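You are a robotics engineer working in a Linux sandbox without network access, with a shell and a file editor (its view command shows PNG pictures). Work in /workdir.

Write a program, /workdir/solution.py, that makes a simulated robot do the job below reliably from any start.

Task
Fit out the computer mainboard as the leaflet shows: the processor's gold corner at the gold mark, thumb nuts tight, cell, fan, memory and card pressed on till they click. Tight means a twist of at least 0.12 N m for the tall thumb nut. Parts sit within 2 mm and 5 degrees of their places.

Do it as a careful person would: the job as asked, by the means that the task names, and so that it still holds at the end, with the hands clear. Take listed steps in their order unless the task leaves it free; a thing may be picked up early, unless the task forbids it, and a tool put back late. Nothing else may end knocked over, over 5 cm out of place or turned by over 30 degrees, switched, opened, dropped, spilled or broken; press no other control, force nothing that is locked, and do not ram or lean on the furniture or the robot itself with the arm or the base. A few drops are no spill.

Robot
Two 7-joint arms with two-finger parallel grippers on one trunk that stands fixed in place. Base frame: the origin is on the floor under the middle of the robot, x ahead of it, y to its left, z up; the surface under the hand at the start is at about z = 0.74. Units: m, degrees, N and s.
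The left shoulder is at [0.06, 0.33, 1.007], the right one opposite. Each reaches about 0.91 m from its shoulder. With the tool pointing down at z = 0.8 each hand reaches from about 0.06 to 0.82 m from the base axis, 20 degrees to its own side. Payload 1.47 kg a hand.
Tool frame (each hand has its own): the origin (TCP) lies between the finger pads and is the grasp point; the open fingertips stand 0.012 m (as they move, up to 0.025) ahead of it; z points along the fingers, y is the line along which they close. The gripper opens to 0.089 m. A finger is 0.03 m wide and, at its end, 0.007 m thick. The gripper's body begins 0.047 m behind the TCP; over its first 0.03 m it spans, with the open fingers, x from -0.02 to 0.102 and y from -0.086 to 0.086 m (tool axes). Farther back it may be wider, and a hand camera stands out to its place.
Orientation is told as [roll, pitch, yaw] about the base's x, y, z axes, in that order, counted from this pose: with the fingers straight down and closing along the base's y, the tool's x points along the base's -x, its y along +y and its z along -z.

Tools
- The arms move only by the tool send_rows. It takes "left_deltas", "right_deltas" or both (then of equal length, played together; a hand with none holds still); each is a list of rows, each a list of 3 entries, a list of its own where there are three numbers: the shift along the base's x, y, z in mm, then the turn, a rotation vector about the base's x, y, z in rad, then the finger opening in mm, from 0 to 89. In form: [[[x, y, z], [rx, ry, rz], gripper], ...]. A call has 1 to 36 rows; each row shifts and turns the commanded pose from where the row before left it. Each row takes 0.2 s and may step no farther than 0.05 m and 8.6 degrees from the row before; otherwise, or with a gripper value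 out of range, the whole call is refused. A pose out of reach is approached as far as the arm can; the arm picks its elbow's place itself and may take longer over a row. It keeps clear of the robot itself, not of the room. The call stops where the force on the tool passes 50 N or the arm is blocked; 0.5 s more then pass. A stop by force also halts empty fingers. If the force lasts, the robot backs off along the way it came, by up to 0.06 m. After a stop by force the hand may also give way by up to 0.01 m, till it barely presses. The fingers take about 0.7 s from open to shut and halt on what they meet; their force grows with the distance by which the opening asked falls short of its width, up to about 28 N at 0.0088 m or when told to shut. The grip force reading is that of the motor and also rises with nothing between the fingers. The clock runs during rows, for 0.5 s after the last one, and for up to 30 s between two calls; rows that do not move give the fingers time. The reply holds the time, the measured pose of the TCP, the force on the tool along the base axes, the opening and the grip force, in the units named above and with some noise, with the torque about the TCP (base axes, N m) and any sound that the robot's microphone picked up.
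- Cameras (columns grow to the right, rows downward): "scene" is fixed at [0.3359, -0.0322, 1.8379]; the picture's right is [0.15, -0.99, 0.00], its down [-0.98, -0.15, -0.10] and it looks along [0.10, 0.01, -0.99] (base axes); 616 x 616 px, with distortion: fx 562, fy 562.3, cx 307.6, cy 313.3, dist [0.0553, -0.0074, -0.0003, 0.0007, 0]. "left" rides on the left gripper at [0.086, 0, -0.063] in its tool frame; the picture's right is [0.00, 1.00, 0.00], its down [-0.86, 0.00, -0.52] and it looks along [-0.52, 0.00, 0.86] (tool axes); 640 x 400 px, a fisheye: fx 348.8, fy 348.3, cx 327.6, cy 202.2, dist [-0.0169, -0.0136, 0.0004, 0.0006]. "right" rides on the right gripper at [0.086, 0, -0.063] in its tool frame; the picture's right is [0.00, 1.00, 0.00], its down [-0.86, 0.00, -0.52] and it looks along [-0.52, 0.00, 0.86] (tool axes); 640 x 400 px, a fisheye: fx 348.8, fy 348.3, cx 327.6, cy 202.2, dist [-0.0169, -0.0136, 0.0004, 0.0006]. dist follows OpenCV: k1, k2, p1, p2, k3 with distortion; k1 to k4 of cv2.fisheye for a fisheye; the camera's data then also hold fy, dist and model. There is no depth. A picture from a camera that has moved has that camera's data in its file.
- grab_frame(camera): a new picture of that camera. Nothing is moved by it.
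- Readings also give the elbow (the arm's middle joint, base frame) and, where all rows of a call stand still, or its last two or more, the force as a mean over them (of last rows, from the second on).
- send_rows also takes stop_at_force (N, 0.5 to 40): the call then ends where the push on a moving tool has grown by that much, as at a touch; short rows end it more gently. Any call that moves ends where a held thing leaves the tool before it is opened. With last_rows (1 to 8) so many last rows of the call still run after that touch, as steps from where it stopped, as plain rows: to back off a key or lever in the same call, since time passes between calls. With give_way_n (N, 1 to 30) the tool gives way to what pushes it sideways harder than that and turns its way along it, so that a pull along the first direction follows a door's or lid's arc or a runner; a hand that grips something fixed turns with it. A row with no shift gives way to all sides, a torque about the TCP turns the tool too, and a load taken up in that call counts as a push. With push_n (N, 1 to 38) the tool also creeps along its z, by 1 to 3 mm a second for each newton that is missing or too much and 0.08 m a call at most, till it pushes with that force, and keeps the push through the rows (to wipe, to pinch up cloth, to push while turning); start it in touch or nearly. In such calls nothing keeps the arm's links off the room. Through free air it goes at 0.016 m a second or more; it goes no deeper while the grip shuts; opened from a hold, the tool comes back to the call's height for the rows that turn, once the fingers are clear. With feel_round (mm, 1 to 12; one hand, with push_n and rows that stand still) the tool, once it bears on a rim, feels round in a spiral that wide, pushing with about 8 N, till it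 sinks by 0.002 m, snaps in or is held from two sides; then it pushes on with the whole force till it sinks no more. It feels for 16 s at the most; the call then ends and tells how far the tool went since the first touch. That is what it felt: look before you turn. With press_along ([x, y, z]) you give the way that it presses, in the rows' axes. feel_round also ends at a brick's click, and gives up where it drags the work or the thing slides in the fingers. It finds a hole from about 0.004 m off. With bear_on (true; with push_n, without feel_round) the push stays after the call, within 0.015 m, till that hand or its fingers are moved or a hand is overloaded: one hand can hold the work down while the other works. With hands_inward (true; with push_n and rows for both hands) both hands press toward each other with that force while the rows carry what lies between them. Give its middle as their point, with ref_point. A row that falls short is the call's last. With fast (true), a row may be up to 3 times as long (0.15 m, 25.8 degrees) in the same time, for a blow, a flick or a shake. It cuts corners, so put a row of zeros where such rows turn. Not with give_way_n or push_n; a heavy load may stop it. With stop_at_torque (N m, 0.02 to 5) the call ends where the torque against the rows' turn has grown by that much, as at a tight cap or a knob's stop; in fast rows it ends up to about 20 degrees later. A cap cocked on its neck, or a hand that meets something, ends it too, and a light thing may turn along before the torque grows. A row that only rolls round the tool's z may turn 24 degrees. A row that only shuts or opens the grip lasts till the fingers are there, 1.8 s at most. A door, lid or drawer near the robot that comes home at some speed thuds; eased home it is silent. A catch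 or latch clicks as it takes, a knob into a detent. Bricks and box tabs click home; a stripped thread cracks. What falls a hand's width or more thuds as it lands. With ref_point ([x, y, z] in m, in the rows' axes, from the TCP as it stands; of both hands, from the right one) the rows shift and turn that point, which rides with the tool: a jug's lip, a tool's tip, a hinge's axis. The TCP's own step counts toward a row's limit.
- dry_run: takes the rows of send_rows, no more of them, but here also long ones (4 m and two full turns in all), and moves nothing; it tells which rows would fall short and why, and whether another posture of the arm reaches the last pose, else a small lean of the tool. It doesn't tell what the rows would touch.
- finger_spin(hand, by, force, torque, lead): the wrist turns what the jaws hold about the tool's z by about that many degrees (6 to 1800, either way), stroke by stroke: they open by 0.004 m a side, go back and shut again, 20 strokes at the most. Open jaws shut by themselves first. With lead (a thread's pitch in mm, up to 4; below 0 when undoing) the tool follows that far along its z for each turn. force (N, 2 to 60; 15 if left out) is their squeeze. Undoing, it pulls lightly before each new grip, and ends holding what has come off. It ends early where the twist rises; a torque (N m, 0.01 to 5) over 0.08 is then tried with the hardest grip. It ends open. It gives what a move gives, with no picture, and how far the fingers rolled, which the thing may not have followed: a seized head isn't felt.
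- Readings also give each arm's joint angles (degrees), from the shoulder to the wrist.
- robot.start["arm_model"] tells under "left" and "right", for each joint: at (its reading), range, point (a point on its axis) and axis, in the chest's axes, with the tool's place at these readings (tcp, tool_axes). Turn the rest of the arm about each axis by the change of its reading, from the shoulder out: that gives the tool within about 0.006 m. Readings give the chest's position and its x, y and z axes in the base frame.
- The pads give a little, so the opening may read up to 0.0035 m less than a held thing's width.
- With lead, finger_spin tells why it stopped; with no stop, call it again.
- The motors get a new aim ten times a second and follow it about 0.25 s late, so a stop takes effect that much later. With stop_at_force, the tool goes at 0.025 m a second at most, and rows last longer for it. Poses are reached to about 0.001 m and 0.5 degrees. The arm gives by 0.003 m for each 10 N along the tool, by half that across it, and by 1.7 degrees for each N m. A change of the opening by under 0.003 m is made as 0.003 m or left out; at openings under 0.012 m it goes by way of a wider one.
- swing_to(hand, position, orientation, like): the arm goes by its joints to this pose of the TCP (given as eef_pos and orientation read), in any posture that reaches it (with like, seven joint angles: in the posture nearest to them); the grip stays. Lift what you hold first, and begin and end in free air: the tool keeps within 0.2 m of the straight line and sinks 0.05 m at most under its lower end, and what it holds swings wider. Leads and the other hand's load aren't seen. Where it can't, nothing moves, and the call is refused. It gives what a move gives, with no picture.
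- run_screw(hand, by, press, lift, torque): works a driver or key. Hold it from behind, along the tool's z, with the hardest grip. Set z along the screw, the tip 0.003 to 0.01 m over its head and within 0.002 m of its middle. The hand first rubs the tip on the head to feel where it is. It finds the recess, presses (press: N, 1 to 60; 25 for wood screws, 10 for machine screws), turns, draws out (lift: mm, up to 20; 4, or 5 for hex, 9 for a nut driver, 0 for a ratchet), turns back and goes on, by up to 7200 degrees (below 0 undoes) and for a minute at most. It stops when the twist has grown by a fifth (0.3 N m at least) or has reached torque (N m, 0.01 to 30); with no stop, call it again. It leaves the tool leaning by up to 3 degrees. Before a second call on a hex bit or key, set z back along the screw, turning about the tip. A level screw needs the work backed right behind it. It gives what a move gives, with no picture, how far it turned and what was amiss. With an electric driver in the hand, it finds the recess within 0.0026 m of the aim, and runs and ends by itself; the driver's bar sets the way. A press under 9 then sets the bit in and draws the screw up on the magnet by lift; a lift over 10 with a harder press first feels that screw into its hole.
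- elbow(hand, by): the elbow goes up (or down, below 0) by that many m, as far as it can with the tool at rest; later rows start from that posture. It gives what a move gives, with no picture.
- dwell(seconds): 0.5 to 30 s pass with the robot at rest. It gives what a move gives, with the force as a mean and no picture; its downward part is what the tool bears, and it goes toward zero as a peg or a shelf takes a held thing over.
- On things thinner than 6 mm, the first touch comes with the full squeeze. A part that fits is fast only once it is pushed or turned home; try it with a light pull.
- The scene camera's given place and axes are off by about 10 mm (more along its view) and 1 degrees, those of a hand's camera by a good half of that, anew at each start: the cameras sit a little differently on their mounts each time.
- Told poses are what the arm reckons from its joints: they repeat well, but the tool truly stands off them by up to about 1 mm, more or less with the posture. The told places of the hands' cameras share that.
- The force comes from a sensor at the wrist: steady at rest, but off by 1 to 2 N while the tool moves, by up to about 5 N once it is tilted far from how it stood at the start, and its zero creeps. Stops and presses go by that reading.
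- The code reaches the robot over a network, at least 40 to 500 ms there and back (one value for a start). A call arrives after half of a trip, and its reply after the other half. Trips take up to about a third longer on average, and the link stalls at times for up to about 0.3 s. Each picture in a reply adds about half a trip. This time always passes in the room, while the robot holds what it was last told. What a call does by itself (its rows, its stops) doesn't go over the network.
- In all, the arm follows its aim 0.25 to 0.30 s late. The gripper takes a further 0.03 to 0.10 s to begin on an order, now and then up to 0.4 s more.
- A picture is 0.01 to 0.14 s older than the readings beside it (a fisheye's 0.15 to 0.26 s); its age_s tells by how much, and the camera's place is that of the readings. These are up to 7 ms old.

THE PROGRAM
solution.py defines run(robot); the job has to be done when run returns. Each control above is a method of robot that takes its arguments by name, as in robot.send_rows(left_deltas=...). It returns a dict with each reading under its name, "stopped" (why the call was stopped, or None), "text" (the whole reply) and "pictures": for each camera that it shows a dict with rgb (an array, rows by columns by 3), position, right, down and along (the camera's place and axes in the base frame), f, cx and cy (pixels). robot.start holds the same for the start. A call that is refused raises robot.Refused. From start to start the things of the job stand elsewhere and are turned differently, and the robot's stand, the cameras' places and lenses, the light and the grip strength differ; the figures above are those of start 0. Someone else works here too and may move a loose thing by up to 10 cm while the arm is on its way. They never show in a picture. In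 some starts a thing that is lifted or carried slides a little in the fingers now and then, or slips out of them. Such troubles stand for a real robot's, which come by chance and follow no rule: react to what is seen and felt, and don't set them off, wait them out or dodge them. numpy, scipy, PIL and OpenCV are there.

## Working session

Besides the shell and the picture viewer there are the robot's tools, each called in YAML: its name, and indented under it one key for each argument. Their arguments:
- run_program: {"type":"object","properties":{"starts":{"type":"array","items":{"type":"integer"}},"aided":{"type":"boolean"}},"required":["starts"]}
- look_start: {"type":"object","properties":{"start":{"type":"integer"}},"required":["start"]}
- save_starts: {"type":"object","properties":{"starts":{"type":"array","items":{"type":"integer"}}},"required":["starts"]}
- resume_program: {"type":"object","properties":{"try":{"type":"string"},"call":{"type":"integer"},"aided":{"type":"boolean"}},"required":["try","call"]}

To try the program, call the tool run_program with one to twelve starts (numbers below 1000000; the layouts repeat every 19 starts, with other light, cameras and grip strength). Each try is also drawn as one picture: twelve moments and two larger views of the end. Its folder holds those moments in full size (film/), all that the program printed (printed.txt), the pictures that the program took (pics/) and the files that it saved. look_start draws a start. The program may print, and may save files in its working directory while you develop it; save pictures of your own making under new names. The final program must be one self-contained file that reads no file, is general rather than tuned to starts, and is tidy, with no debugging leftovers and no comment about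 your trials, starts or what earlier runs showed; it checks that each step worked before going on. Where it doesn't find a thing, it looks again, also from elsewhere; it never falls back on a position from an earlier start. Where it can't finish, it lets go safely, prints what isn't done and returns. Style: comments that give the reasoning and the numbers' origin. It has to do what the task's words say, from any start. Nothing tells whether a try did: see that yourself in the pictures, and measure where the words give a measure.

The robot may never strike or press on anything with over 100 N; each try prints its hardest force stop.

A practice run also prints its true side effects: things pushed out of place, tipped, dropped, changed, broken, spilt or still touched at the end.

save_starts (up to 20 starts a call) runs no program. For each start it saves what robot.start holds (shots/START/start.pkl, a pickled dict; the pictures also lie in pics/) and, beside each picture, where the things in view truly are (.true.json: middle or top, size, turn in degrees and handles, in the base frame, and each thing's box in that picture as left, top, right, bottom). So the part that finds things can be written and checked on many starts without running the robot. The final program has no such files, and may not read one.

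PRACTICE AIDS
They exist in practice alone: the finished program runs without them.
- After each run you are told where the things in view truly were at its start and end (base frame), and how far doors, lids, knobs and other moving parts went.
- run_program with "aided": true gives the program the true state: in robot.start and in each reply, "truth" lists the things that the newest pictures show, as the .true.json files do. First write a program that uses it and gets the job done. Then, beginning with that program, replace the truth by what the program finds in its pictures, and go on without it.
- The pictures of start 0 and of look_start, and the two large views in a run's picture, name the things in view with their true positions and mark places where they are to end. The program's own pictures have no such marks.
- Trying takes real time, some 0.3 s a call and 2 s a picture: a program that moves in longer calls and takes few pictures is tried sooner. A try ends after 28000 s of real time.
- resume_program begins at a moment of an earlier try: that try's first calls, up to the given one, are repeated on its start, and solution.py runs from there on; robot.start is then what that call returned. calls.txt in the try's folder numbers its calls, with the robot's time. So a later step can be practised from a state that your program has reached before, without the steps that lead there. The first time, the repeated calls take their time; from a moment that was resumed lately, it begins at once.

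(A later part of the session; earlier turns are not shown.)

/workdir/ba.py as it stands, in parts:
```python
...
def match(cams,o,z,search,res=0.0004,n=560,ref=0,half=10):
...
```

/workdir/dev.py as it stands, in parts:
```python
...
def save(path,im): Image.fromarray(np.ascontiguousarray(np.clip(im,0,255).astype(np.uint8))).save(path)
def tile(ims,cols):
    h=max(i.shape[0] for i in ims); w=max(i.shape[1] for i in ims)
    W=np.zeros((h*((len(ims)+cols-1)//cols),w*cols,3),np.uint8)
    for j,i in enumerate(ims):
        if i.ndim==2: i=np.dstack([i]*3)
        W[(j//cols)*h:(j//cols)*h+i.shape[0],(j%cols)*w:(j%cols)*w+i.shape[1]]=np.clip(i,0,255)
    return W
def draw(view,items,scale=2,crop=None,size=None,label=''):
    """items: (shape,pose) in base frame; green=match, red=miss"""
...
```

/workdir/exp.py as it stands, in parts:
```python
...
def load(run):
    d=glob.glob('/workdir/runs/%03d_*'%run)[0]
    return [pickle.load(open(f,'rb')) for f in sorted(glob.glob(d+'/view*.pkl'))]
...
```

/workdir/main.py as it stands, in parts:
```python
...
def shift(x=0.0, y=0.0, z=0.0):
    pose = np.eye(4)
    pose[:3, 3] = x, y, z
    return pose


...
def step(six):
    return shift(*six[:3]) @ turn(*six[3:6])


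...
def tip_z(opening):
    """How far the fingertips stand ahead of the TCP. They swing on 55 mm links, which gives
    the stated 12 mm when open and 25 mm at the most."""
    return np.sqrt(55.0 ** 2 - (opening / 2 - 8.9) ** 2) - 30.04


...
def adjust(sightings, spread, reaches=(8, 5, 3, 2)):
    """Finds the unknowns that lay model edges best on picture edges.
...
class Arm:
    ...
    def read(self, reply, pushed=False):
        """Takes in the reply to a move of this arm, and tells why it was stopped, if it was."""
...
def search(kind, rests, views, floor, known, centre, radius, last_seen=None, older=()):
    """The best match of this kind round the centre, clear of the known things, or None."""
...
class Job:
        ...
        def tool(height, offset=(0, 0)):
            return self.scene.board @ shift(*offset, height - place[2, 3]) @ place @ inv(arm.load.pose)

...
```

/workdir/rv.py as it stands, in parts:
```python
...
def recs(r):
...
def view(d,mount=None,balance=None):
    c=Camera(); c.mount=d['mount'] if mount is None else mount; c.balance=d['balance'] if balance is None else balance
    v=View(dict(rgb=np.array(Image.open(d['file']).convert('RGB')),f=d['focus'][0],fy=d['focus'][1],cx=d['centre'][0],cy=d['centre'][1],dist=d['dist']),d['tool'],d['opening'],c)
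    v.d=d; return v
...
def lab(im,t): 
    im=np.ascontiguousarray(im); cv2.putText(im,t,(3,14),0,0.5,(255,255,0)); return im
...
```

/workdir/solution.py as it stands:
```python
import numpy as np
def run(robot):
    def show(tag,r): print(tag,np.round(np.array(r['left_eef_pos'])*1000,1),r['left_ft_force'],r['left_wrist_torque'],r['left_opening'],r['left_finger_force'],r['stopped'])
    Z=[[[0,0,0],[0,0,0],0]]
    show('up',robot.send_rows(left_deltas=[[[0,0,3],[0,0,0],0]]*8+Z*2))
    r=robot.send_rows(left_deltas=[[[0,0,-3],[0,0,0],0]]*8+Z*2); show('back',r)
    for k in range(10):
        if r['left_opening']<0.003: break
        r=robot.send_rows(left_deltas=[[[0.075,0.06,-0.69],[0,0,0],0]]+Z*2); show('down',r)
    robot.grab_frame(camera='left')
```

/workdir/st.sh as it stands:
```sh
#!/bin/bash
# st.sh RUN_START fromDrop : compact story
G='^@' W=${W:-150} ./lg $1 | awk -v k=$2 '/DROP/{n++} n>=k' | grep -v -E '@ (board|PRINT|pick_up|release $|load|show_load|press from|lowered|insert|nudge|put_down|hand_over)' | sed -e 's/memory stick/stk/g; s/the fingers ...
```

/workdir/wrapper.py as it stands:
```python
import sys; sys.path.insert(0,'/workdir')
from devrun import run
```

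resume_program:
  try: "034_start5"
  call: 267

```text
start 5: the program ran to its end; ended at 526 s after 13 calls; force stops 1, the hardest at 50 N; side effects: none; picture: runs/036_start5/film.png
truly, at the start (base frame, m): computer mainboard middle [0.583, 0.095, 0.761], turned 86.0 degrees; processor middle [0.56, 0.305, 0.753], turned -90.0 degrees; finned heat sink middle [0.38, -0.037, 0.759], turned -39.0 degrees; nylon spacer middle [0.497, 0.242, 0.746], turned 135.0 degrees; nylon spacer middle [0.592, 0.455, 0.75], turned -160.0 degrees; nylon spacer middle [0.494, 0.392, 0.746], turned -54.0 degrees; nylon spacer middle [0.396, 0.262, 0.746], turned 52.0 degrees; coin cell middle [0.56, 0.39, 0.753], turned -90.0 degrees; tall thumb nut middle [0.821, 0.373, 0.747], turned 72.0 degrees; tall thumb nut middle [0.743, 0.324, 0.749], turned 149.0 degrees; tall thumb nut middle [0.663, 0.306, 0.752], turned 54.0 degrees; tall thumb nut middle [0.753, 0.202, 0.748], turned -47.0 degrees; square fan middle [0.494, -0.227, 0.747], turned -58.0 degrees; memory stick middle [0.656, -0.062, 0.761], turned -89.0 degrees; memory stick middle [0.657, -0.104, 0.761], turned -89.0 degrees; network card middle [0.738, -0.22, 0.751], turned 16.0 degrees
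truly, at the end (base frame, m): computer mainboard middle [0.583, 0.095, 0.761], turned 86.0 degrees; processor middle [0.56, 0.305, 0.753], turned -90.0 degrees; finned heat sink middle [0.38, -0.037, 0.759], turned -39.0 degrees; nylon spacer middle [0.497, 0.242, 0.746], turned 135.0 degrees; nylon spacer middle [0.592, 0.455, 0.75], turned -160.0 degrees; nylon spacer middle [0.494, 0.392, 0.746], turned -54.0 degrees; nylon spacer middle [0.396, 0.262, 0.746], turned 52.0 degrees; coin cell middle [0.56, 0.39, 0.753], turned -90.0 degrees; tall thumb nut middle [0.821, 0.373, 0.747], turned 72.0 degrees; tall thumb nut middle [0.743, 0.324, 0.749], turned 149.0 degrees; tall thumb nut middle [0.663, 0.306, 0.752], turned 54.0 degrees; tall thumb nut middle [0.753, 0.202, 0.748], turned -47.0 degrees; square fan middle [0.494, -0.227, 0.747], turned -58.0 degrees; memory stick middle [0.565, 0.17, 0.778], turned 86.0 degrees; memory stick middle [0.565, 0.151, 0.774], turned 86.0 degrees; network card middle [0.738, -0.219, 0.751], turned 17.0 degrees
up [565.7 169.6 850.4] [0.3, -0.4, -0.6] [0.05, 0.03, 0.02] 0.0068 26.4 None
back [566.  169.5 826.2] [0.1, -0.2, -0.7] [0.02, 0.0, 0.02] 0.0068 26.7 None
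down [566.1 169.5 825.2] [0.4, -0.2, -0.5] [0.02, 0.03, 0.02] 0.0068 26.4 None
down [566.6 170.2 825. ] [0.2, -0.3, -0.6] [0.02, 0.01, 0.03] 0.0068 26.3 None
down [566.3 170.3 823.9] [0.1, -0.3, -0.3] [0.05, 0.02, 0.02] 0.0068 26.4 None
down [566.4 170.2 823.9] [0.0, -0.3, -0.3] [0.04, 0.03, 0.02] 0.0068 26.9 None
down [566.1 170.2 823.4] [-1.1, -0.2, 0.7] [0.04, 0.02, 0.02] 0.0068 26.5 None
down [565.9 170.1 822.3] [-1.3, -0.2, 0.9] [0.04, 0.01, 0.03] 0.0068 26.6 None
down [565.7 170.2 821.2] [-4.1, 0.0, 1.8] [0.05, 0.14, 0.03] 0.0068 26.7 None
down [565.7 170.2 821.1] [-4.1, 0.0, 1.4] [0.05, 0.12, 0.03] 0.0068 26.1 None
down [565.1 170.3 820.2] [-4.4, 0.2, 2.1] [0.04, 0.1, 0.03] 0.0068 26.9 None
down [565.4 170.2 819.9] [0.4, 0.2, -0.1] [-0.01, 0.04, 0.02] 0.0 21.0 stopped in row 3 (left hand): the force on the tool passed its limit at 50 N (the readings are from after the stop); the commanded pose is now the measured one
```

```bash
cd /workdir && cat > ss.py <<'E'
import re,glob,sys
for pat in sys.argv[1:]:
  for f in sorted(glob.glob('runs/%s_start*/log.txt'%pat)):
    L=[re.sub(r'\s+',' ',l).replace('[ ','[').replace(' ]',']') for l in open(f).read().split('\n')]; on=False; plan=''
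    for i,l in enumerate(L):
        if l.startswith('@ PLAN'):
            plan=l; on=False
        if l.startswith('@ insert') and 'memory stick' in plan:
            on=True; g=re.findall(r'(g\d+)\(',plan); slot=re.search(r'to \[(\d+)',plan).group(1)
            print('\n'+f.split('/')[1][2:].replace('start',''),'>'.join(g),'s'+slot,end=' ')
        if not on: continue
        m=re.match(r'@ load(\d) \[(\S+) (\S+) (\S+)\] \[(\S+) (\S+) (\S+)\] (\d+)/(\d+)',l)
        if m: print('L%s(%s,%s,%s°,%s)'%(m.group(1),m.group(2),m.group(4),m.group(6),m.group(9)),end=' ')
        if l.startswith('@ lowered'):
            m=re.search(r'F \[([^\]]*)\]',L[i-1]); m0=re.search(r'F \[([^\]]*)\]',L[i-2])
            F=[float(a)-float(b) for a,b in zip(m.group(1).split(','),m0.group(1).split(','))]
            print('| z%s F%.0f,%.0f'%(re.search(r' (\S+)\] yaw',l).group(1),(F[0]**2+F[1]**2)**.5,F[2]),end=' ')
        if l.startswith('@ pressed'): print('P'+l.split()[2][0],end=' ')
        if l.startswith('@ setback'): print('SETBACK',end=' ')
print()
E
python3 ss.py 031 034 | cut -c1-210
```

```text
1_228 g0 s54 L2(0.6,0.1,-0.5°,85) L1(-0.6,0.,-1.°,82) L1(-0.1,0.1,-0.3°,82) | z9.3 F0,0 PT 
1_228 g44 s73 L2(0.2,-0.5,0.1°,85) L1(-0.4,0.,-0.8°,82) L1(-0.,0.,-0.1°,82) | z9.9 F0,0 PT 
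1_229 g0 s54 L2(-0.6,-0.9,0.4°,87) L1(0.1,0.2,-1.2°,87) L1(0.3,0.2,-1.4°,88) | z11.8 F0,0 L1(-0.4,0.,0.2°,88) | z11.6 F1,1 L2(-0.7,5.4,4.6°,85) L1(0.3,0.1,-0.8°,86) L1(-0.,0.1,-0.1°,85) | z9. F1,1 PT 
1_229 g44 s73 L2(-0.3,-0.,0.5°,88) L1(0.3,0.1,-0.9°,88) L1(-0.,0.1,-0.1°,87) | z9.2 F0,0 PF L2(-0.5,-0.7,-0.7°,87) L1(0.4,0.1,-1.°,88) L1(-0.1,0.1,-0.3°,88) | z10.2 F1,2 PT 
1_230 g0 s54 L2(0.2,0.1,0.5°,87) L1(-0.5,0.,-1.1°,87) L1(-0.1,0.,-0.2°,87) | z10.4 F0,-0 PT 
1_230 g44 s73 L2(-0.4,0.5,-0.4°,87) L1(-0.2,0.,-0.9°,85) L1(-0.1,-0.,-0.2°,85) | z9.2 F0,0 PT 
1_231 g0 s54 L2(0.2,0.4,0.2°,86) L1(-0.3,0.1,-0.9°,86) L1(-0.,0.1,-0.1°,86) | z9.7 F0,0 PT 
1_231 g44 s73 L2(0.3,-0.4,0.6°,87) L1(-0.4,0.,-0.9°,86) L1(-0.1,0.,-0.2°,86) | z9.7 F0,-0 PT 
1_232 g0 s54 L2(-0.4,0.1,0.2°,82) L1(-0.1,0.1,-0.4°,82) L1(-0.1,0.1,-0.1°,82) | z10.5 F0,0 L1(-0.,0.1,-0.°,82) | z10.1 F0,0 PT 
1_232 g44 s73 L2(-0.6,1.6,-1.1°,81) L1(-0.1,0.1,-0.5°,81) L1(-0.1,0.1,-0.3°,81) | z9.2 F0,0 PT 
1_235 g0 s54 L2(-0.2,1.4,0.1°,86) L1(-0.3,0.,-0.7°,86) L1(-0.,0.,-0.1°,86) | z9.9 F0,-0 PT 
1_235 g44 s73 L2(0.,-0.7,0.2°,86) L1(-0.2,0.1,-0.8°,86) L1(-0.,0.,-0.1°,86) | z9.5 F0,-0 PT 
1_236 g0 s54 L2(0.4,-0.1,-0.6°,82) L1(-0.5,0.1,-0.9°,82) L1(-0.1,0.1,-0.2°,82) | z9.8 F0,0 PT 
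1_236 g44 s73 L2(0.1,0.3,0.2°,82) L1(-0.3,-0.,-0.7°,82) L1(-0.,-0.,-0.1°,82) | z9.9 F0,0 PT 
1_239 g0 s54 L2(0.,0.5,-0.1°,88) L1(-0.5,0.1,-1.°,88) L1(-0.1,0.1,-0.2°,89) | z9.6 F0,0 PT 
1_239 g44 s73 L2(-0.3,0.6,0.1°,88) L1(-0.4,0.1,-1.°,88) L1(-0.,0.,-0.1°,86) | z8.8 F0,0 PT 
1_240 g0 s54 L2(0.1,-0.3,0.5°,82) L1(1.4,0.3,-1.9°,82) L1(-0.2,0.1,-0.5°,82) | z12.2 F0,0 L1(-0.2,0.1,-0.2°,82) | z11.9 F1,-0 L2(-0.5,2.6,3.°,82) L1(0.2,0.1,-0.9°,82) L1(-0.,0.,-0.1°,82) | z10.5 F1,0 PT 
1_240 g44 s73 L2(-0.5,-0.1,0.3°,82) L1(0.1,0.1,-0.9°,82) L1(-0.,0.,-0.2°,82) | z9.5 F0,-0 PT 
1_241 g0 s54 L2(-0.4,0.1,-0.1°,82) L1(0.1,0.1,-0.7°,82) L1(-0.1,0.1,-0.2°,82) | z10.5 F0,-0 PT 
1_241 g44 s73 L2(-0.5,0.8,-0.°,82) L1(0.,0.1,-0.6°,82) L1(-0.,0.1,-0.1°,85) | z9. F0,0 PT 
4_0 g0 s54 L2(0.1,-0.1,0.3°,86) L1(-0.5,0.,-0.9°,85) L1(-0.1,0.,-0.2°,85) | z9.5 F0,0 PT 
4_0 g108>g50 s73 L2(-0.3,0.4,-0.2°,84) L1(0.3,0.2,-1.9°,84) L1(-0.1,0.1,-0.4°,84) | z11.1 F1,3 SETBACK 
4_0 g168>g50 s73 L2(-0.1,0.3,-0.2°,86) L1(0.3,0.2,-1.3°,86) L1(-0.,0.1,-0.3°,86) | z9.5 F0,-0 PT 
4_1 g0 s54 L2(-0.4,1.,-0.°,85) L1(1.,0.3,-2.2°,85) L1(-0.2,0.1,-0.6°,85) | z12.2 F1,1 L1(-0.2,0.1,-0.3°,85) | z12.1 F3,2 SETBACK 
4_1 g0 s54 L2(-0.1,1.,-0.4°,85) L1(-0.1,0.1,-0.4°,85) L1(0.,0.,0.°,85) | z9.4 F0,0 PT 
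4_1 g158>g72 s73 L2(0.2,0.1,0.1°,38) L1(-0.8,-0.,-0.4°,38) L1(-0.8,-0.,-0.4°,38) SETBACK 
4_10 g0 s73 L2(4.2,-0.7,-2.9°,87) L1(0.5,0.1,-1.5°,87) L1(-0.1,0.,-0.3°,87) | z9.2 F0,-0 PT 
4_10 g96>g52 s54 L2(0.8,0.3,-0.1°,87) L1(0.1,0.2,-1.2°,87) L1(-0.1,0.1,-0.5°,87) | z8.8 F0,0 PT 
4_11 g94>g22 s73 L2(-0.2,-0.2,-0.°,38) L1(0.2,0.,-0.1°,38) L1(0.,0.,-0.1°,38) | z10. F0,0 PF L2(-0.2,-0.2,-0.1°,38) L1(0.2,0.1,-0.3°,38) L1(-0.,0.,-0.2°,38) | z8.6 F2,1 PT 
4_11 g44 s54 L2(-0.3,0.8,0.2°,83) L1(-0.3,0.1,-0.9°,82) L1(-0.1,0.1,-0.2°,82) | z10.2 F0,-0 PT 
4_2 g0 s54 L2(-0.1,0.,-3.7°,87) L1(0.5,0.2,-1.6°,87) L1(-0.,0.1,-0.3°,86) | z8.9 F0,-0 PT 
4_2 g108>g50 s73 L2(-0.3,0.1,-0.2°,85) L1(0.6,0.2,-1.5°,87) L1(0.,0.1,-0.3°,87) | z10.7 F0,0 L1(-0.,0.1,-0.°,87) | z9.6 F0,0 PT 
4_3 g0 s54 L2(0.4,-0.3,0.3°,82) L1(-0.4,0.1,-1.°,82) L1(-0.1,0.1,-0.1°,82) | z9.5 F0,0 PT 
4_3 g168>g50 s73 L2(-0.5,1.1,0.1°,89) L1(-0.1,0.1,-0.6°,89) L1(-0.,0.1,-0.1°,89) | z9.4 F1,0 PT 
4_4 g0 s54 L2(-0.3,0.2,-0.1°,86) L1(-0.,0.1,-0.8°,87) L1(-0.1,0.1,-0.1°,85) | z9.8 F0,-0 PT 
4_4 g44 s73 L2(0.1,0.2,0.5°,87) L1(0.8,0.1,-1.2°,87) L1(-0.1,-0.,-0.4°,87) | z9.1 F0,0 PF L2(-1.,2.4,-2.1°,88) L1(-0.2,0.1,-0.7°,88) L1(-0.,0.,-0.2°,88) | z9.4 F0,-0 PF L2(-0.1,-0.4,-2.9°,87) L1(0.1,0.,0.3°,87)
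4_4 g168>g50 s73 L2(-0.7,0.1,-0.2°,86) L1(0.2,0.1,-1.1°,86) L1(-0.1,0.1,-0.4°,86) | z10. F0,-0 PT 
4_5 g0 s54 L2(-0.8,-0.4,0.°,79) L1(0.3,0.1,-0.9°,79) L1(-0.1,0.,-0.4°,79) | z9.5 F1,-0 PT 
4_5 g98>g72 s73 L2(0.2,0.4,0.5°,38) L1(-0.7,0.,-0.5°,36) L1(-0.6,0.,-0.4°,36) SETBACK 
4_6 g0 s54 L2(-0.4,0.1,0.5°,85) L1(0.1,0.1,-1.1°,82) L1(-0.1,0.,-0.3°,82) | z10. F0,0 PT 
4_6 g168>g50 s73 L2(-0.1,0.,0.3°,88) L1(-0.1,0.,-1.°,88) L1(-0.,0.,-0.2°,87) | z9.6 F0,-0 PT 
4_7 g168>g8 s54 L2(-0.3,0.2,-0.2°,82) L1(0.3,0.2,-1.3°,82) L1(-0.,0.1,-0.2°,83) | z9.6 F0,0 PT 
4_7 g44 s73 L2(0.1,0.9,-0.4°,86) L1(-0.2,0.,-0.7°,87) L1(-0.,0.,-0.1°,87) | z9.4 F0,0 PT 
4_8 g0 s54 L2(-0.5,0.7,0.1°,88) L1(-0.4,0.,-0.8°,86) L1(-0.1,0.,-0.1°,85) | z9.7 F0,-0 PT 
4_8 g108>g50 s73 L2(-0.3,0.1,-0.3°,89) L1(-0.2,0.1,-0.7°,89) L1(-0.,0.1,-0.1°,89) | z10. F0,0 PT 
4_9 g98>g30 s54 L2(0.4,0.4,-0.°,35) L1(-0.5,-0.1,0.1°,35) L1(-0.3,-0.,0.°,35) | z9.6 F0,-0 PT 
4_9 g98>g72 s73 L2(0.2,0.6,-0.2°,36) L1(-0.3,-0.,0.2°,34) L1(-0.3,-0.,0.°,34) | z9.6 F0,-0 PT 
```

```bash
cd /workdir && cp wrapper.py solution.py && G='@ (examine|nudge)|F.: [45]' W=170 ./lg 34_5 | awk '/nudge/{f=1} f' | head -24; cat > k43.py <<'E'
from rv import *
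ims=[]
for r,lo in (('34_5',285),('34_1',330)):
    R=[d for d in recs(r) if d['n']>lo and 'examine' in d['stack']]
    print(r,[d['n'] for d in R])
    pick=R[2:6] if r=='34_5' else R[6:10]
    ims+=[lab(view(d).raw,'%s %d'%(r,d['n'])) for d in pick]
save('/tmp/s.png',cv2.resize(tile(ims,4),None,fx=0.7,fy=0.7,interpolation=cv2.INTER_AREA))
E
python3 k43.py
```

```text
@ nudge
@ examine memory stick [601. 164.4 746.] yaw 88.1 tilt 7.9 share 0.53 ev 24 rest 4B moved [1.2 -0.1 4.6] 2s
@ nudge
#286 L 25 [-0.4 0. -45.1] g40.0 {'F': 4} -> [703.0,165.2,785.0] [0.2,-0.2,90.1] F [0.2,-0.1,-0.1] T [0.01,0.02,0.02] o40.1 0.0 
#287 L 24 [-32.7 -0.1 1.3] g40.0 {'F': 5} -> [669.4,164.8,787.4] [0.2,-0.2,90.1] F [0.1,-0.2,0.0] T [0.03,0.01,0.02] o40.1 0.0 
@ nudge
@ examine memory stick [566. 172.5 763.4] yaw 86.4 tilt 27.5 share 0.79 ev 132 rest 4B moved [0. -0. -0.] 1s
@ nudge
#305 L 25 [0.2 0.2 -44.6] g0.0 {'F': 4} -> [647.0,164.9,817.7] [-0.1,-0.1,-180.0] F [0.2,-0.5,-0.2] T [0.07,0.02,0.02] o0.0 21.6 
#306 L 10 [-11.5 -0.1 -1.1] g0.0 {'F': 5} -> [636.4,164.8,817.4] [-0.1,-0.1,-180.0] F [0.2,-0.4,-0.3] T [0.05,0.01,0.02] o0.0 21.9 
@ nudge
@ examine memory stick [566.1 173.1 764.] yaw 86.7 tilt 28.9 share 0.79 ev 152 rest 6B moved [-4.8 0.9 19.5] 1s
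@ nudge
#328 L 25 [-0. 0.1 -44.8] g40.0 {'F': 4} -> [628.4,135.2,804.3] [-0.1,0.1,135.0] F [-0.1,-0.4,-0.3] T [0.05,-0.04,0.01] o40.1 0.0 
#329 L 10 [-8. 8.2 -1.1] g40.0 {'F': 5} -> [625.8,140.4,804.3] [-0.2,0.2,134.9] F [3.0,-0.8,-0.1] T [0.08,-0.06,-0.06] o40.5 0.7 ['stopped in row 7 (left hand): FORCE'] 
@ nudge
@ examine memory stick [567.4 172.9 741.2] yaw 85.9 tilt 3.1 share 0.53 ev 71 rest 4B moved [0.2 0. 0.1] 2s
@ nudge
#349 R 25 [0.3 0.2 -44.5] g88.0 {'F': 4} -> [567.0,113.2,790.2] [0.2,0.0,-0.1] F [-0.3,1.1,2.6] T [0.1,0.02,0.02] o88.4 1.6 
#350 R 24 [-0.3 31.6 -2.7] g88.0 {'F': 5} -> [566.6,143.8,786.6] [-0.1,0.0,-0.1] F [-0.1,0.1,-0.4] T [-0.02,-0.04,0.02] o88.1 0.0 
@ nudge
@ nudge
@ examine memory stick [567.3 181.2 742.2] yaw 86.1 tilt 20.6 share 0.54 ev 66 rest 6B moved [-0. 0. -0.1] 2s
@ nudge
34_5 [300, 302, 321, 323, 344, 346, 365, 367, 444, 446, 522, 524, 603, 605, 624, 626, 645, 647, 666, 668, 686, 688, 705, 707, 724, 726, 744, 746]
34_1 [406, 408, 493, 495, 516, 518, 593, 595, 616, 618, 648, 650, 740, 742, 827, 829, 832, 834, 856, 858, 879, 881, 902, 904, 923, 925, 948, 950, 971, 973, 994, 996]
```

View /tmp/s.png

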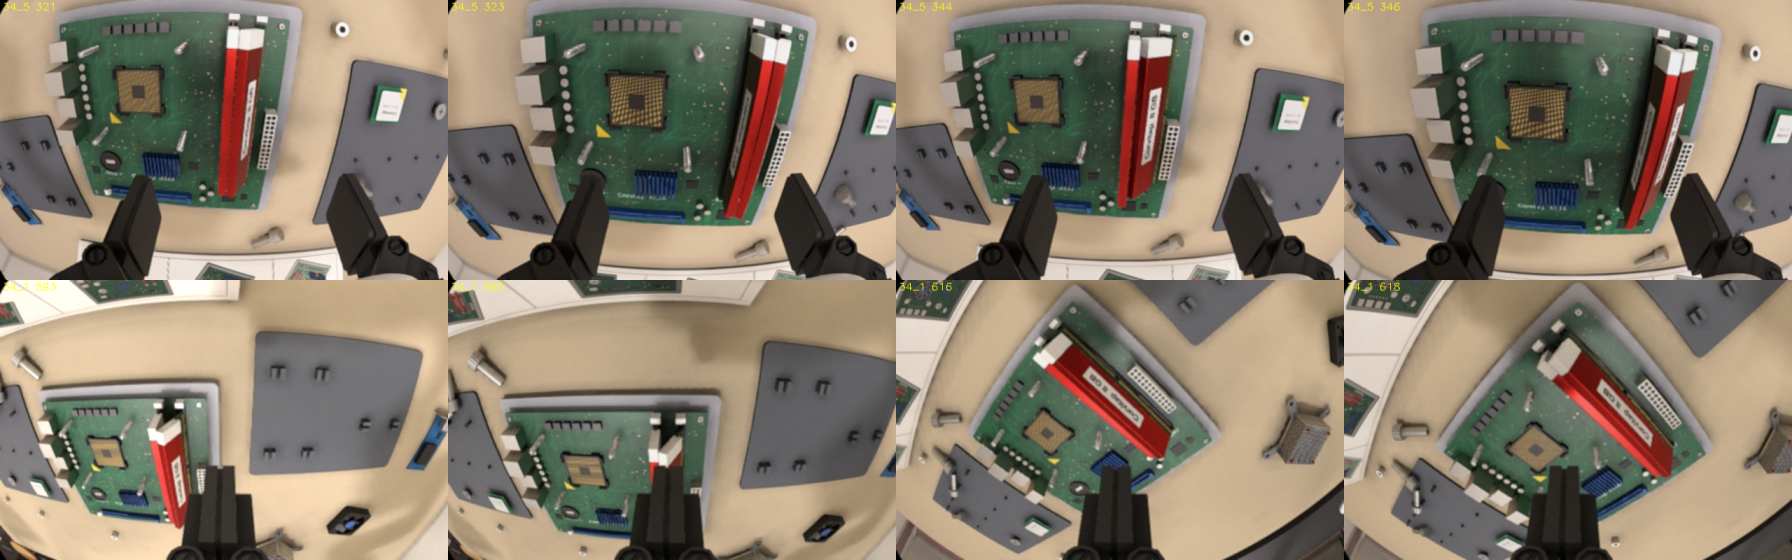

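```bash
cd /workdir && for r in 34_4 34_8 34_9; do echo == $r; W=120 ./st.sh $r 2 1 60 | grep -E 'PLAN|hold|NOHOLD|note|slid' | cut -c1-110 | head -22; done; cat > k44.py <<'E'
from rv import *
# own-only fits with weak priors, at show_load and at the next sights
def own(v,pose):
    pads=shift(z=tip_z(6.8)-4)
    f=lambda c: inv(v.camera.mount)@pads@step(c)@inv(pads)@pose
    x,n=adjust([(v,STICK.shape,f)],[3,0.3,0.01,0.4,5,0.4]); return x,n
for r in sys.argv[1:]:
    R=recs(r); ref=None
    for i,d in enumerate(R):
        if 'insert' not in d['stack'] or d['arm'] not in d['loads'] or d['loads'][d['arm']][0]!='memory stick': continue
        v=view(d)
        if 'show_load' in d['stack']:
            nxt=[e for e in R[i+2:i+3] if d['arm'] in e['loads']]
            if not nxt: continue
            ref=nxt[0]['loads'][d['arm']][1]; x0,n=own(v,ref); print('\n',r,'show (%.1f,%.1f°)'%(x0[0],x0[4]),end=' ')
        else:
            x,n=own(v,ref); print('d(%.1f,%.1f°)'%(x[0]-x0[0],x[4]-x0[4]),end=' ')
E
python3 k44.py 31_228 31_229 31_240 34_0 34_1 34_2 34_4 34_5 34_9 34_10 34_11
```

```text
== 34_4
note True stk [680.2 -149.5 760.1] yaw 85.0 tilt 110.6 0.83 ev 166 rest 2
PLAN stk [678.8 -165.1 754.2] right CLUTCH(M w33 c0.0) STAGE cost 18.9 to [25. -209.6 -1.6] 15s
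hold True 6.7 of 32.8 [-0.2 0. -1.2]
note True stk [422. -2.5 740.1] yaw 40.2 tilt 4.1 0.47 ev 44 rest 1
PLAN stk [422.3 -1.3 756.8] right g44(F w7 c0.5) cost 5.9 to [73. 21.4 1.] 0s
hold True 6.7 of 6.8 [0.2 0. -0.7]
the stk has slid too far in the fingers
note True stk [420.6 -33.1 740.] yaw 179.9 tilt 3.3 0.40 ev 17 rest 1
PLAN stk [419.6 -33. 756.7] left g44(F w7 c0.5) cost 5.9 to [73. 21.4 1.] 0s
PLAN stk [420.4 -17.8 750.9] left g44(F w7 c0.5) cost 5.9 to [73. 21.4 1.] 0s
PLAN stk [420.5 -9.8 750.1] left g44(F w7 c0.5) cost 5.8 to [73. 21.4 1.] 0s
PLAN stk [419.8 2.1 753.5] right g44(F w7 c0.5) cost 5.4 to [73. 21.4 1.] 0s
hold False 1.3 of 6.8 
NOHOLD stk
note True stk [421.1 4.2 743.3] yaw 0.2 tilt 6.3 0.66 ev 86 rest 1
PLAN stk [419.9 2.8 760.] left g66(F w7 c0.5) cost 7.0 to [73. 21.4 1.] 0s
hold False 1.3 of 6.8 
NOHOLD stk
note True stk [424. 0.3 740.9] yaw -0.3 tilt 8.0 0.74 ev 103 rest 1
PLAN NUDGE stk [424. 0.3 740.9] yaw -0.3 tilt 8.0 0.74 ev 103 rest 1 1s
PLAN NUDGE stk [420.5 2.1 736.4] yaw -0.3 tilt 1.0 0.60 ev 170 rest 1 1s
note True stk [460.3 2.3 743.4] yaw -100.7 tilt 90.0 0.57 ev 104 rest 3
== 34_8
note True stk [648.4 -127.2 762.3] yaw 96.2 tilt 115.5 0.84 ev 171 rest 2
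PLAN stk [650.1 -142.2 755.1] right CLUTCH(M w32 c0.0) STAGE cost 17.2 to [46.4 -199.4 1.3] 11s
hold True 6.7 of 32.0 [0.8 0. -1.7]
note True stk [435.6 -0.5 742.5] yaw -128.7 tilt 6.4 0.45 ev 37 rest 1
PLAN stk [437.2 0.4 759.1] left g44(F w7 c0.5) cost 6.6 to [73. 21.4 1.] 0s
hold False 1.2 of 6.8 
NOHOLD stk
note True stk [436. -0.5 742.4] yaw -128.9 tilt 6.1 0.41 ev 24 rest 1
PLAN stk [437.5 0.4 759.] right g66(F w7 c0.5) cost 7.6 to [73. 21.4 1.] 0s
hold False 1.2 of 6.8 
NOHOLD stk
note True stk [437.8 -0.1 757.6] yaw -129.0 tilt 8.8 0.50 ev 52 rest 4B
PLAN stk [439.3 1.9 774.2] left g44(F w7 c0.5) cost 7.3 to [73. 21.4 1.] 0s
PLAN stk [441. -0.7 758.] left g44(F w7 c0.5) cost 8.5 to [73. 21.4 1.] 0s
hold False 1.2 of 6.8 
NOHOLD stk
note True stk [438.4 -0.7 757.2] yaw -129.4 tilt 8.3 0.50 ev 52 rest 4B
PLAN NUDGE stk [438.4 -0.7 757.2] yaw -129.4 tilt 8.3 0.50 ev 52 rest 4B 1s
PLAN NUDGE stk [438.6 -0.7 757.4] yaw -129.4 tilt 8.0 0.46 ev 70 rest 4B 1s
note True stk [463.7 29.8 743.7] yaw -157.1 tilt 90.0 0.52 ev 82 rest 2
PLAN stk [453.1 16.9 743.7] left g108(O w34 c0.0) > g50(F w7 c1.2) cost 8.7 to [73. 21.4 1.] 1s
hold True 33.9 of 33.5 [-0.2 -0. -0.8]
== 34_9
note True stk [686.8 -65.5 753.3] yaw 83.5 tilt 99.7 0.72 ev 145 rest 2
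PLAN stk [685.3 -81.9 750.5] right g129(M w34 c0.0) STAGE cost 21.7 to [-138.9 214.4 -13.3] 5s
hold True 33.9 of 33.5 [-0. 0. -1.9]
note True stk [428.7 -11.3 743.9] yaw 7.6 tilt 90.0 0.57 ev 95 rest 2
PLAN stk [440.5 0.6 743.9] right g98(O w34 c0.0) > g72(F w7 c1.2) cost 8.7 to [73. 21.4 1.] 0s
hold False 23.1 of 33.5 
NOHOLD stk
note True stk [415.3 44.2 743.6] yaw 111.5 tilt 90.0 0.52 ev 69 rest 2
PLAN stk [425.6 57.5 743.6] right g98(O w34 c0.0) > g72(F w7 c1.2) cost 8.7 to [73. 21.4 1.] 0s
hold True 33.9 of 33.5 [0.2 0. -0.7]
hold True 6.9 of 6.8 [-1.5 0. 0.1]

 31_228 show (-0.6,-1.2°) d(-0.0,0.0°) d(-0.0,0.0°) 
 31_228 show (-0.5,-1.1°) d(0.1,0.2°) d(0.1,0.1°) 
 31_229 show (0.1,-1.4°) d(-0.2,-0.4°) d(0.2,-1.9°) d(-0.0,-1.1°) 
 31_229 show (0.2,-1.4°) d(0.1,0.4°) d(0.1,0.4°) 
 31_229 show (-0.1,-2.2°) d(0.4,1.1°) d(0.4,1.2°) 
 31_229 show (0.1,-2.4°) d(0.3,1.0°) d(0.3,0.9°) 
 31_240 show (0.0,-1.1°) d(1.1,-1.7°) d(1.1,-1.9°) d(1.2,-1.5°) 
 31_240 show (0.1,-1.2°) d(0.0,0.1°) d(0.0,0.1°) 
 31_240 show (0.1,-1.1°) d(-0.0,0.0°) d(-0.0,0.0°) 
 34_0 show (-0.6,-1.2°) d(0.1,0.2°) d(0.0,0.1°) 
 34_0 show (-0.2,-1.4°) d(0.5,-1.2°) d(0.5,-1.2°) 
 34_0 show (0.4,-1.5°) d(-0.0,-0.1°) d(-0.0,-0.2°) 
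 34_1 show (-0.1,-0.5°) d(1.0,-2.5°) d(0.9,-2.9°) d(0.8,-3.0°) 
 34_1 show (-0.1,-0.6°) d(0.0,0.1°) d(0.1,0.2°) 
 34_1 show (-0.9,-7.0°) d(1.0,0.2°) d(0.7,1.1°) 
 34_2 show (0.5,-2.2°) d(0.1,0.1°) d(0.0,0.1°) 
 34_2 show (0.7,-2.0°) d(-0.0,0.1°) d(-0.0,0.0°) d(-0.0,0.0°) 
 34_4 show (-0.0,-1.0°) d(-0.0,-0.0°) d(-0.0,0.0°) 
 34_4 show (0.6,-1.9°) d(0.1,0.2°) d(0.1,0.2°) 
 34_4 show (-0.0,-0.5°) d(-0.2,-0.6°) d(-0.1,-0.5°) 
 34_4 show (-0.1,-0.4°) d(0.2,0.8°) d(0.2,0.8°) 
 34_4 show (-0.1,-0.4°) d(0.0,0.1°) d(0.1,0.1°) 
 34_4 show (0.0,0.4°) d(0.0,0.1°) d(0.0,0.0°) 
 34_4 show (0.0,-0.2°) d(0.1,0.6°) d(0.1,0.6°) 
 34_4 show (0.8,-4.0°) d(0.3,2.4°) d(0.3,2.5°) 
 34_4 show (0.4,-2.7°) 
 34_4 show (0.2,-1.5°) d(-0.0,-0.1°) d(-0.1,-0.2°) 
 34_5 show (0.1,-1.4°) d(0.2,0.0°) d(0.2,0.1°) 
 34_5 show (-1.5,-2.5°) d(0.2,-0.6°) d(0.2,-0.9°) 
 34_9 show (-1.8,-2.4°) d(-0.0,0.4°) d(-0.1,0.8°) 
 34_9 show (-0.5,0.2°) d(0.0,0.6°) d(-0.2,0.4°) 
 34_10 show (0.6,-1.4°) d(-0.2,-0.4°) d(-0.2,-0.4°) 
 34_10 show (0.1,-1.5°) d(0.0,-0.1°) d(-0.0,-0.4°) 
 34_11 show (-0.2,-0.3°) d(0.5,-0.2°) d(0.5,0.0°) 
 34_11 show (-0.3,-0.6°) d(0.6,-0.3°) d(0.5,-0.1°) 
 34_11 show (-0.3,-1.0°) d(-0.0,-0.1°) d(-0.1,-0.2°) 
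```

```bash
cd /workdir && cat > k45.py <<'E'
from rv import *
ims=[]
for r,k in (('31_228',0),('34_2',1),('34_5',1),('34_1',2)):
    R=recs(r); S=[i for i,d in enumerate(R) if 'show_load' in d['stack'] and d['arm'] in d['loads'] and d['loads'][d['arm']][0]=='memory stick']
    i=S[k]; d=R[i]; pose=R[i+2]['loads'][d['arm']][1]
    v=view(d); f=view(R[i+1])
    a=draw(v,[(STICK.shape,v.tool@pose)],2,label=r)[:,440:840]
    b=draw(f,[(STICK.shape,v.tool@pose)],crop=10,size=400)
    ims.append(np.vstack([a,b[100:300,:400]]))
save('/tmp/s.png',tile(ims,4))
E
python3 k45.py
```

```text
(no output)
```

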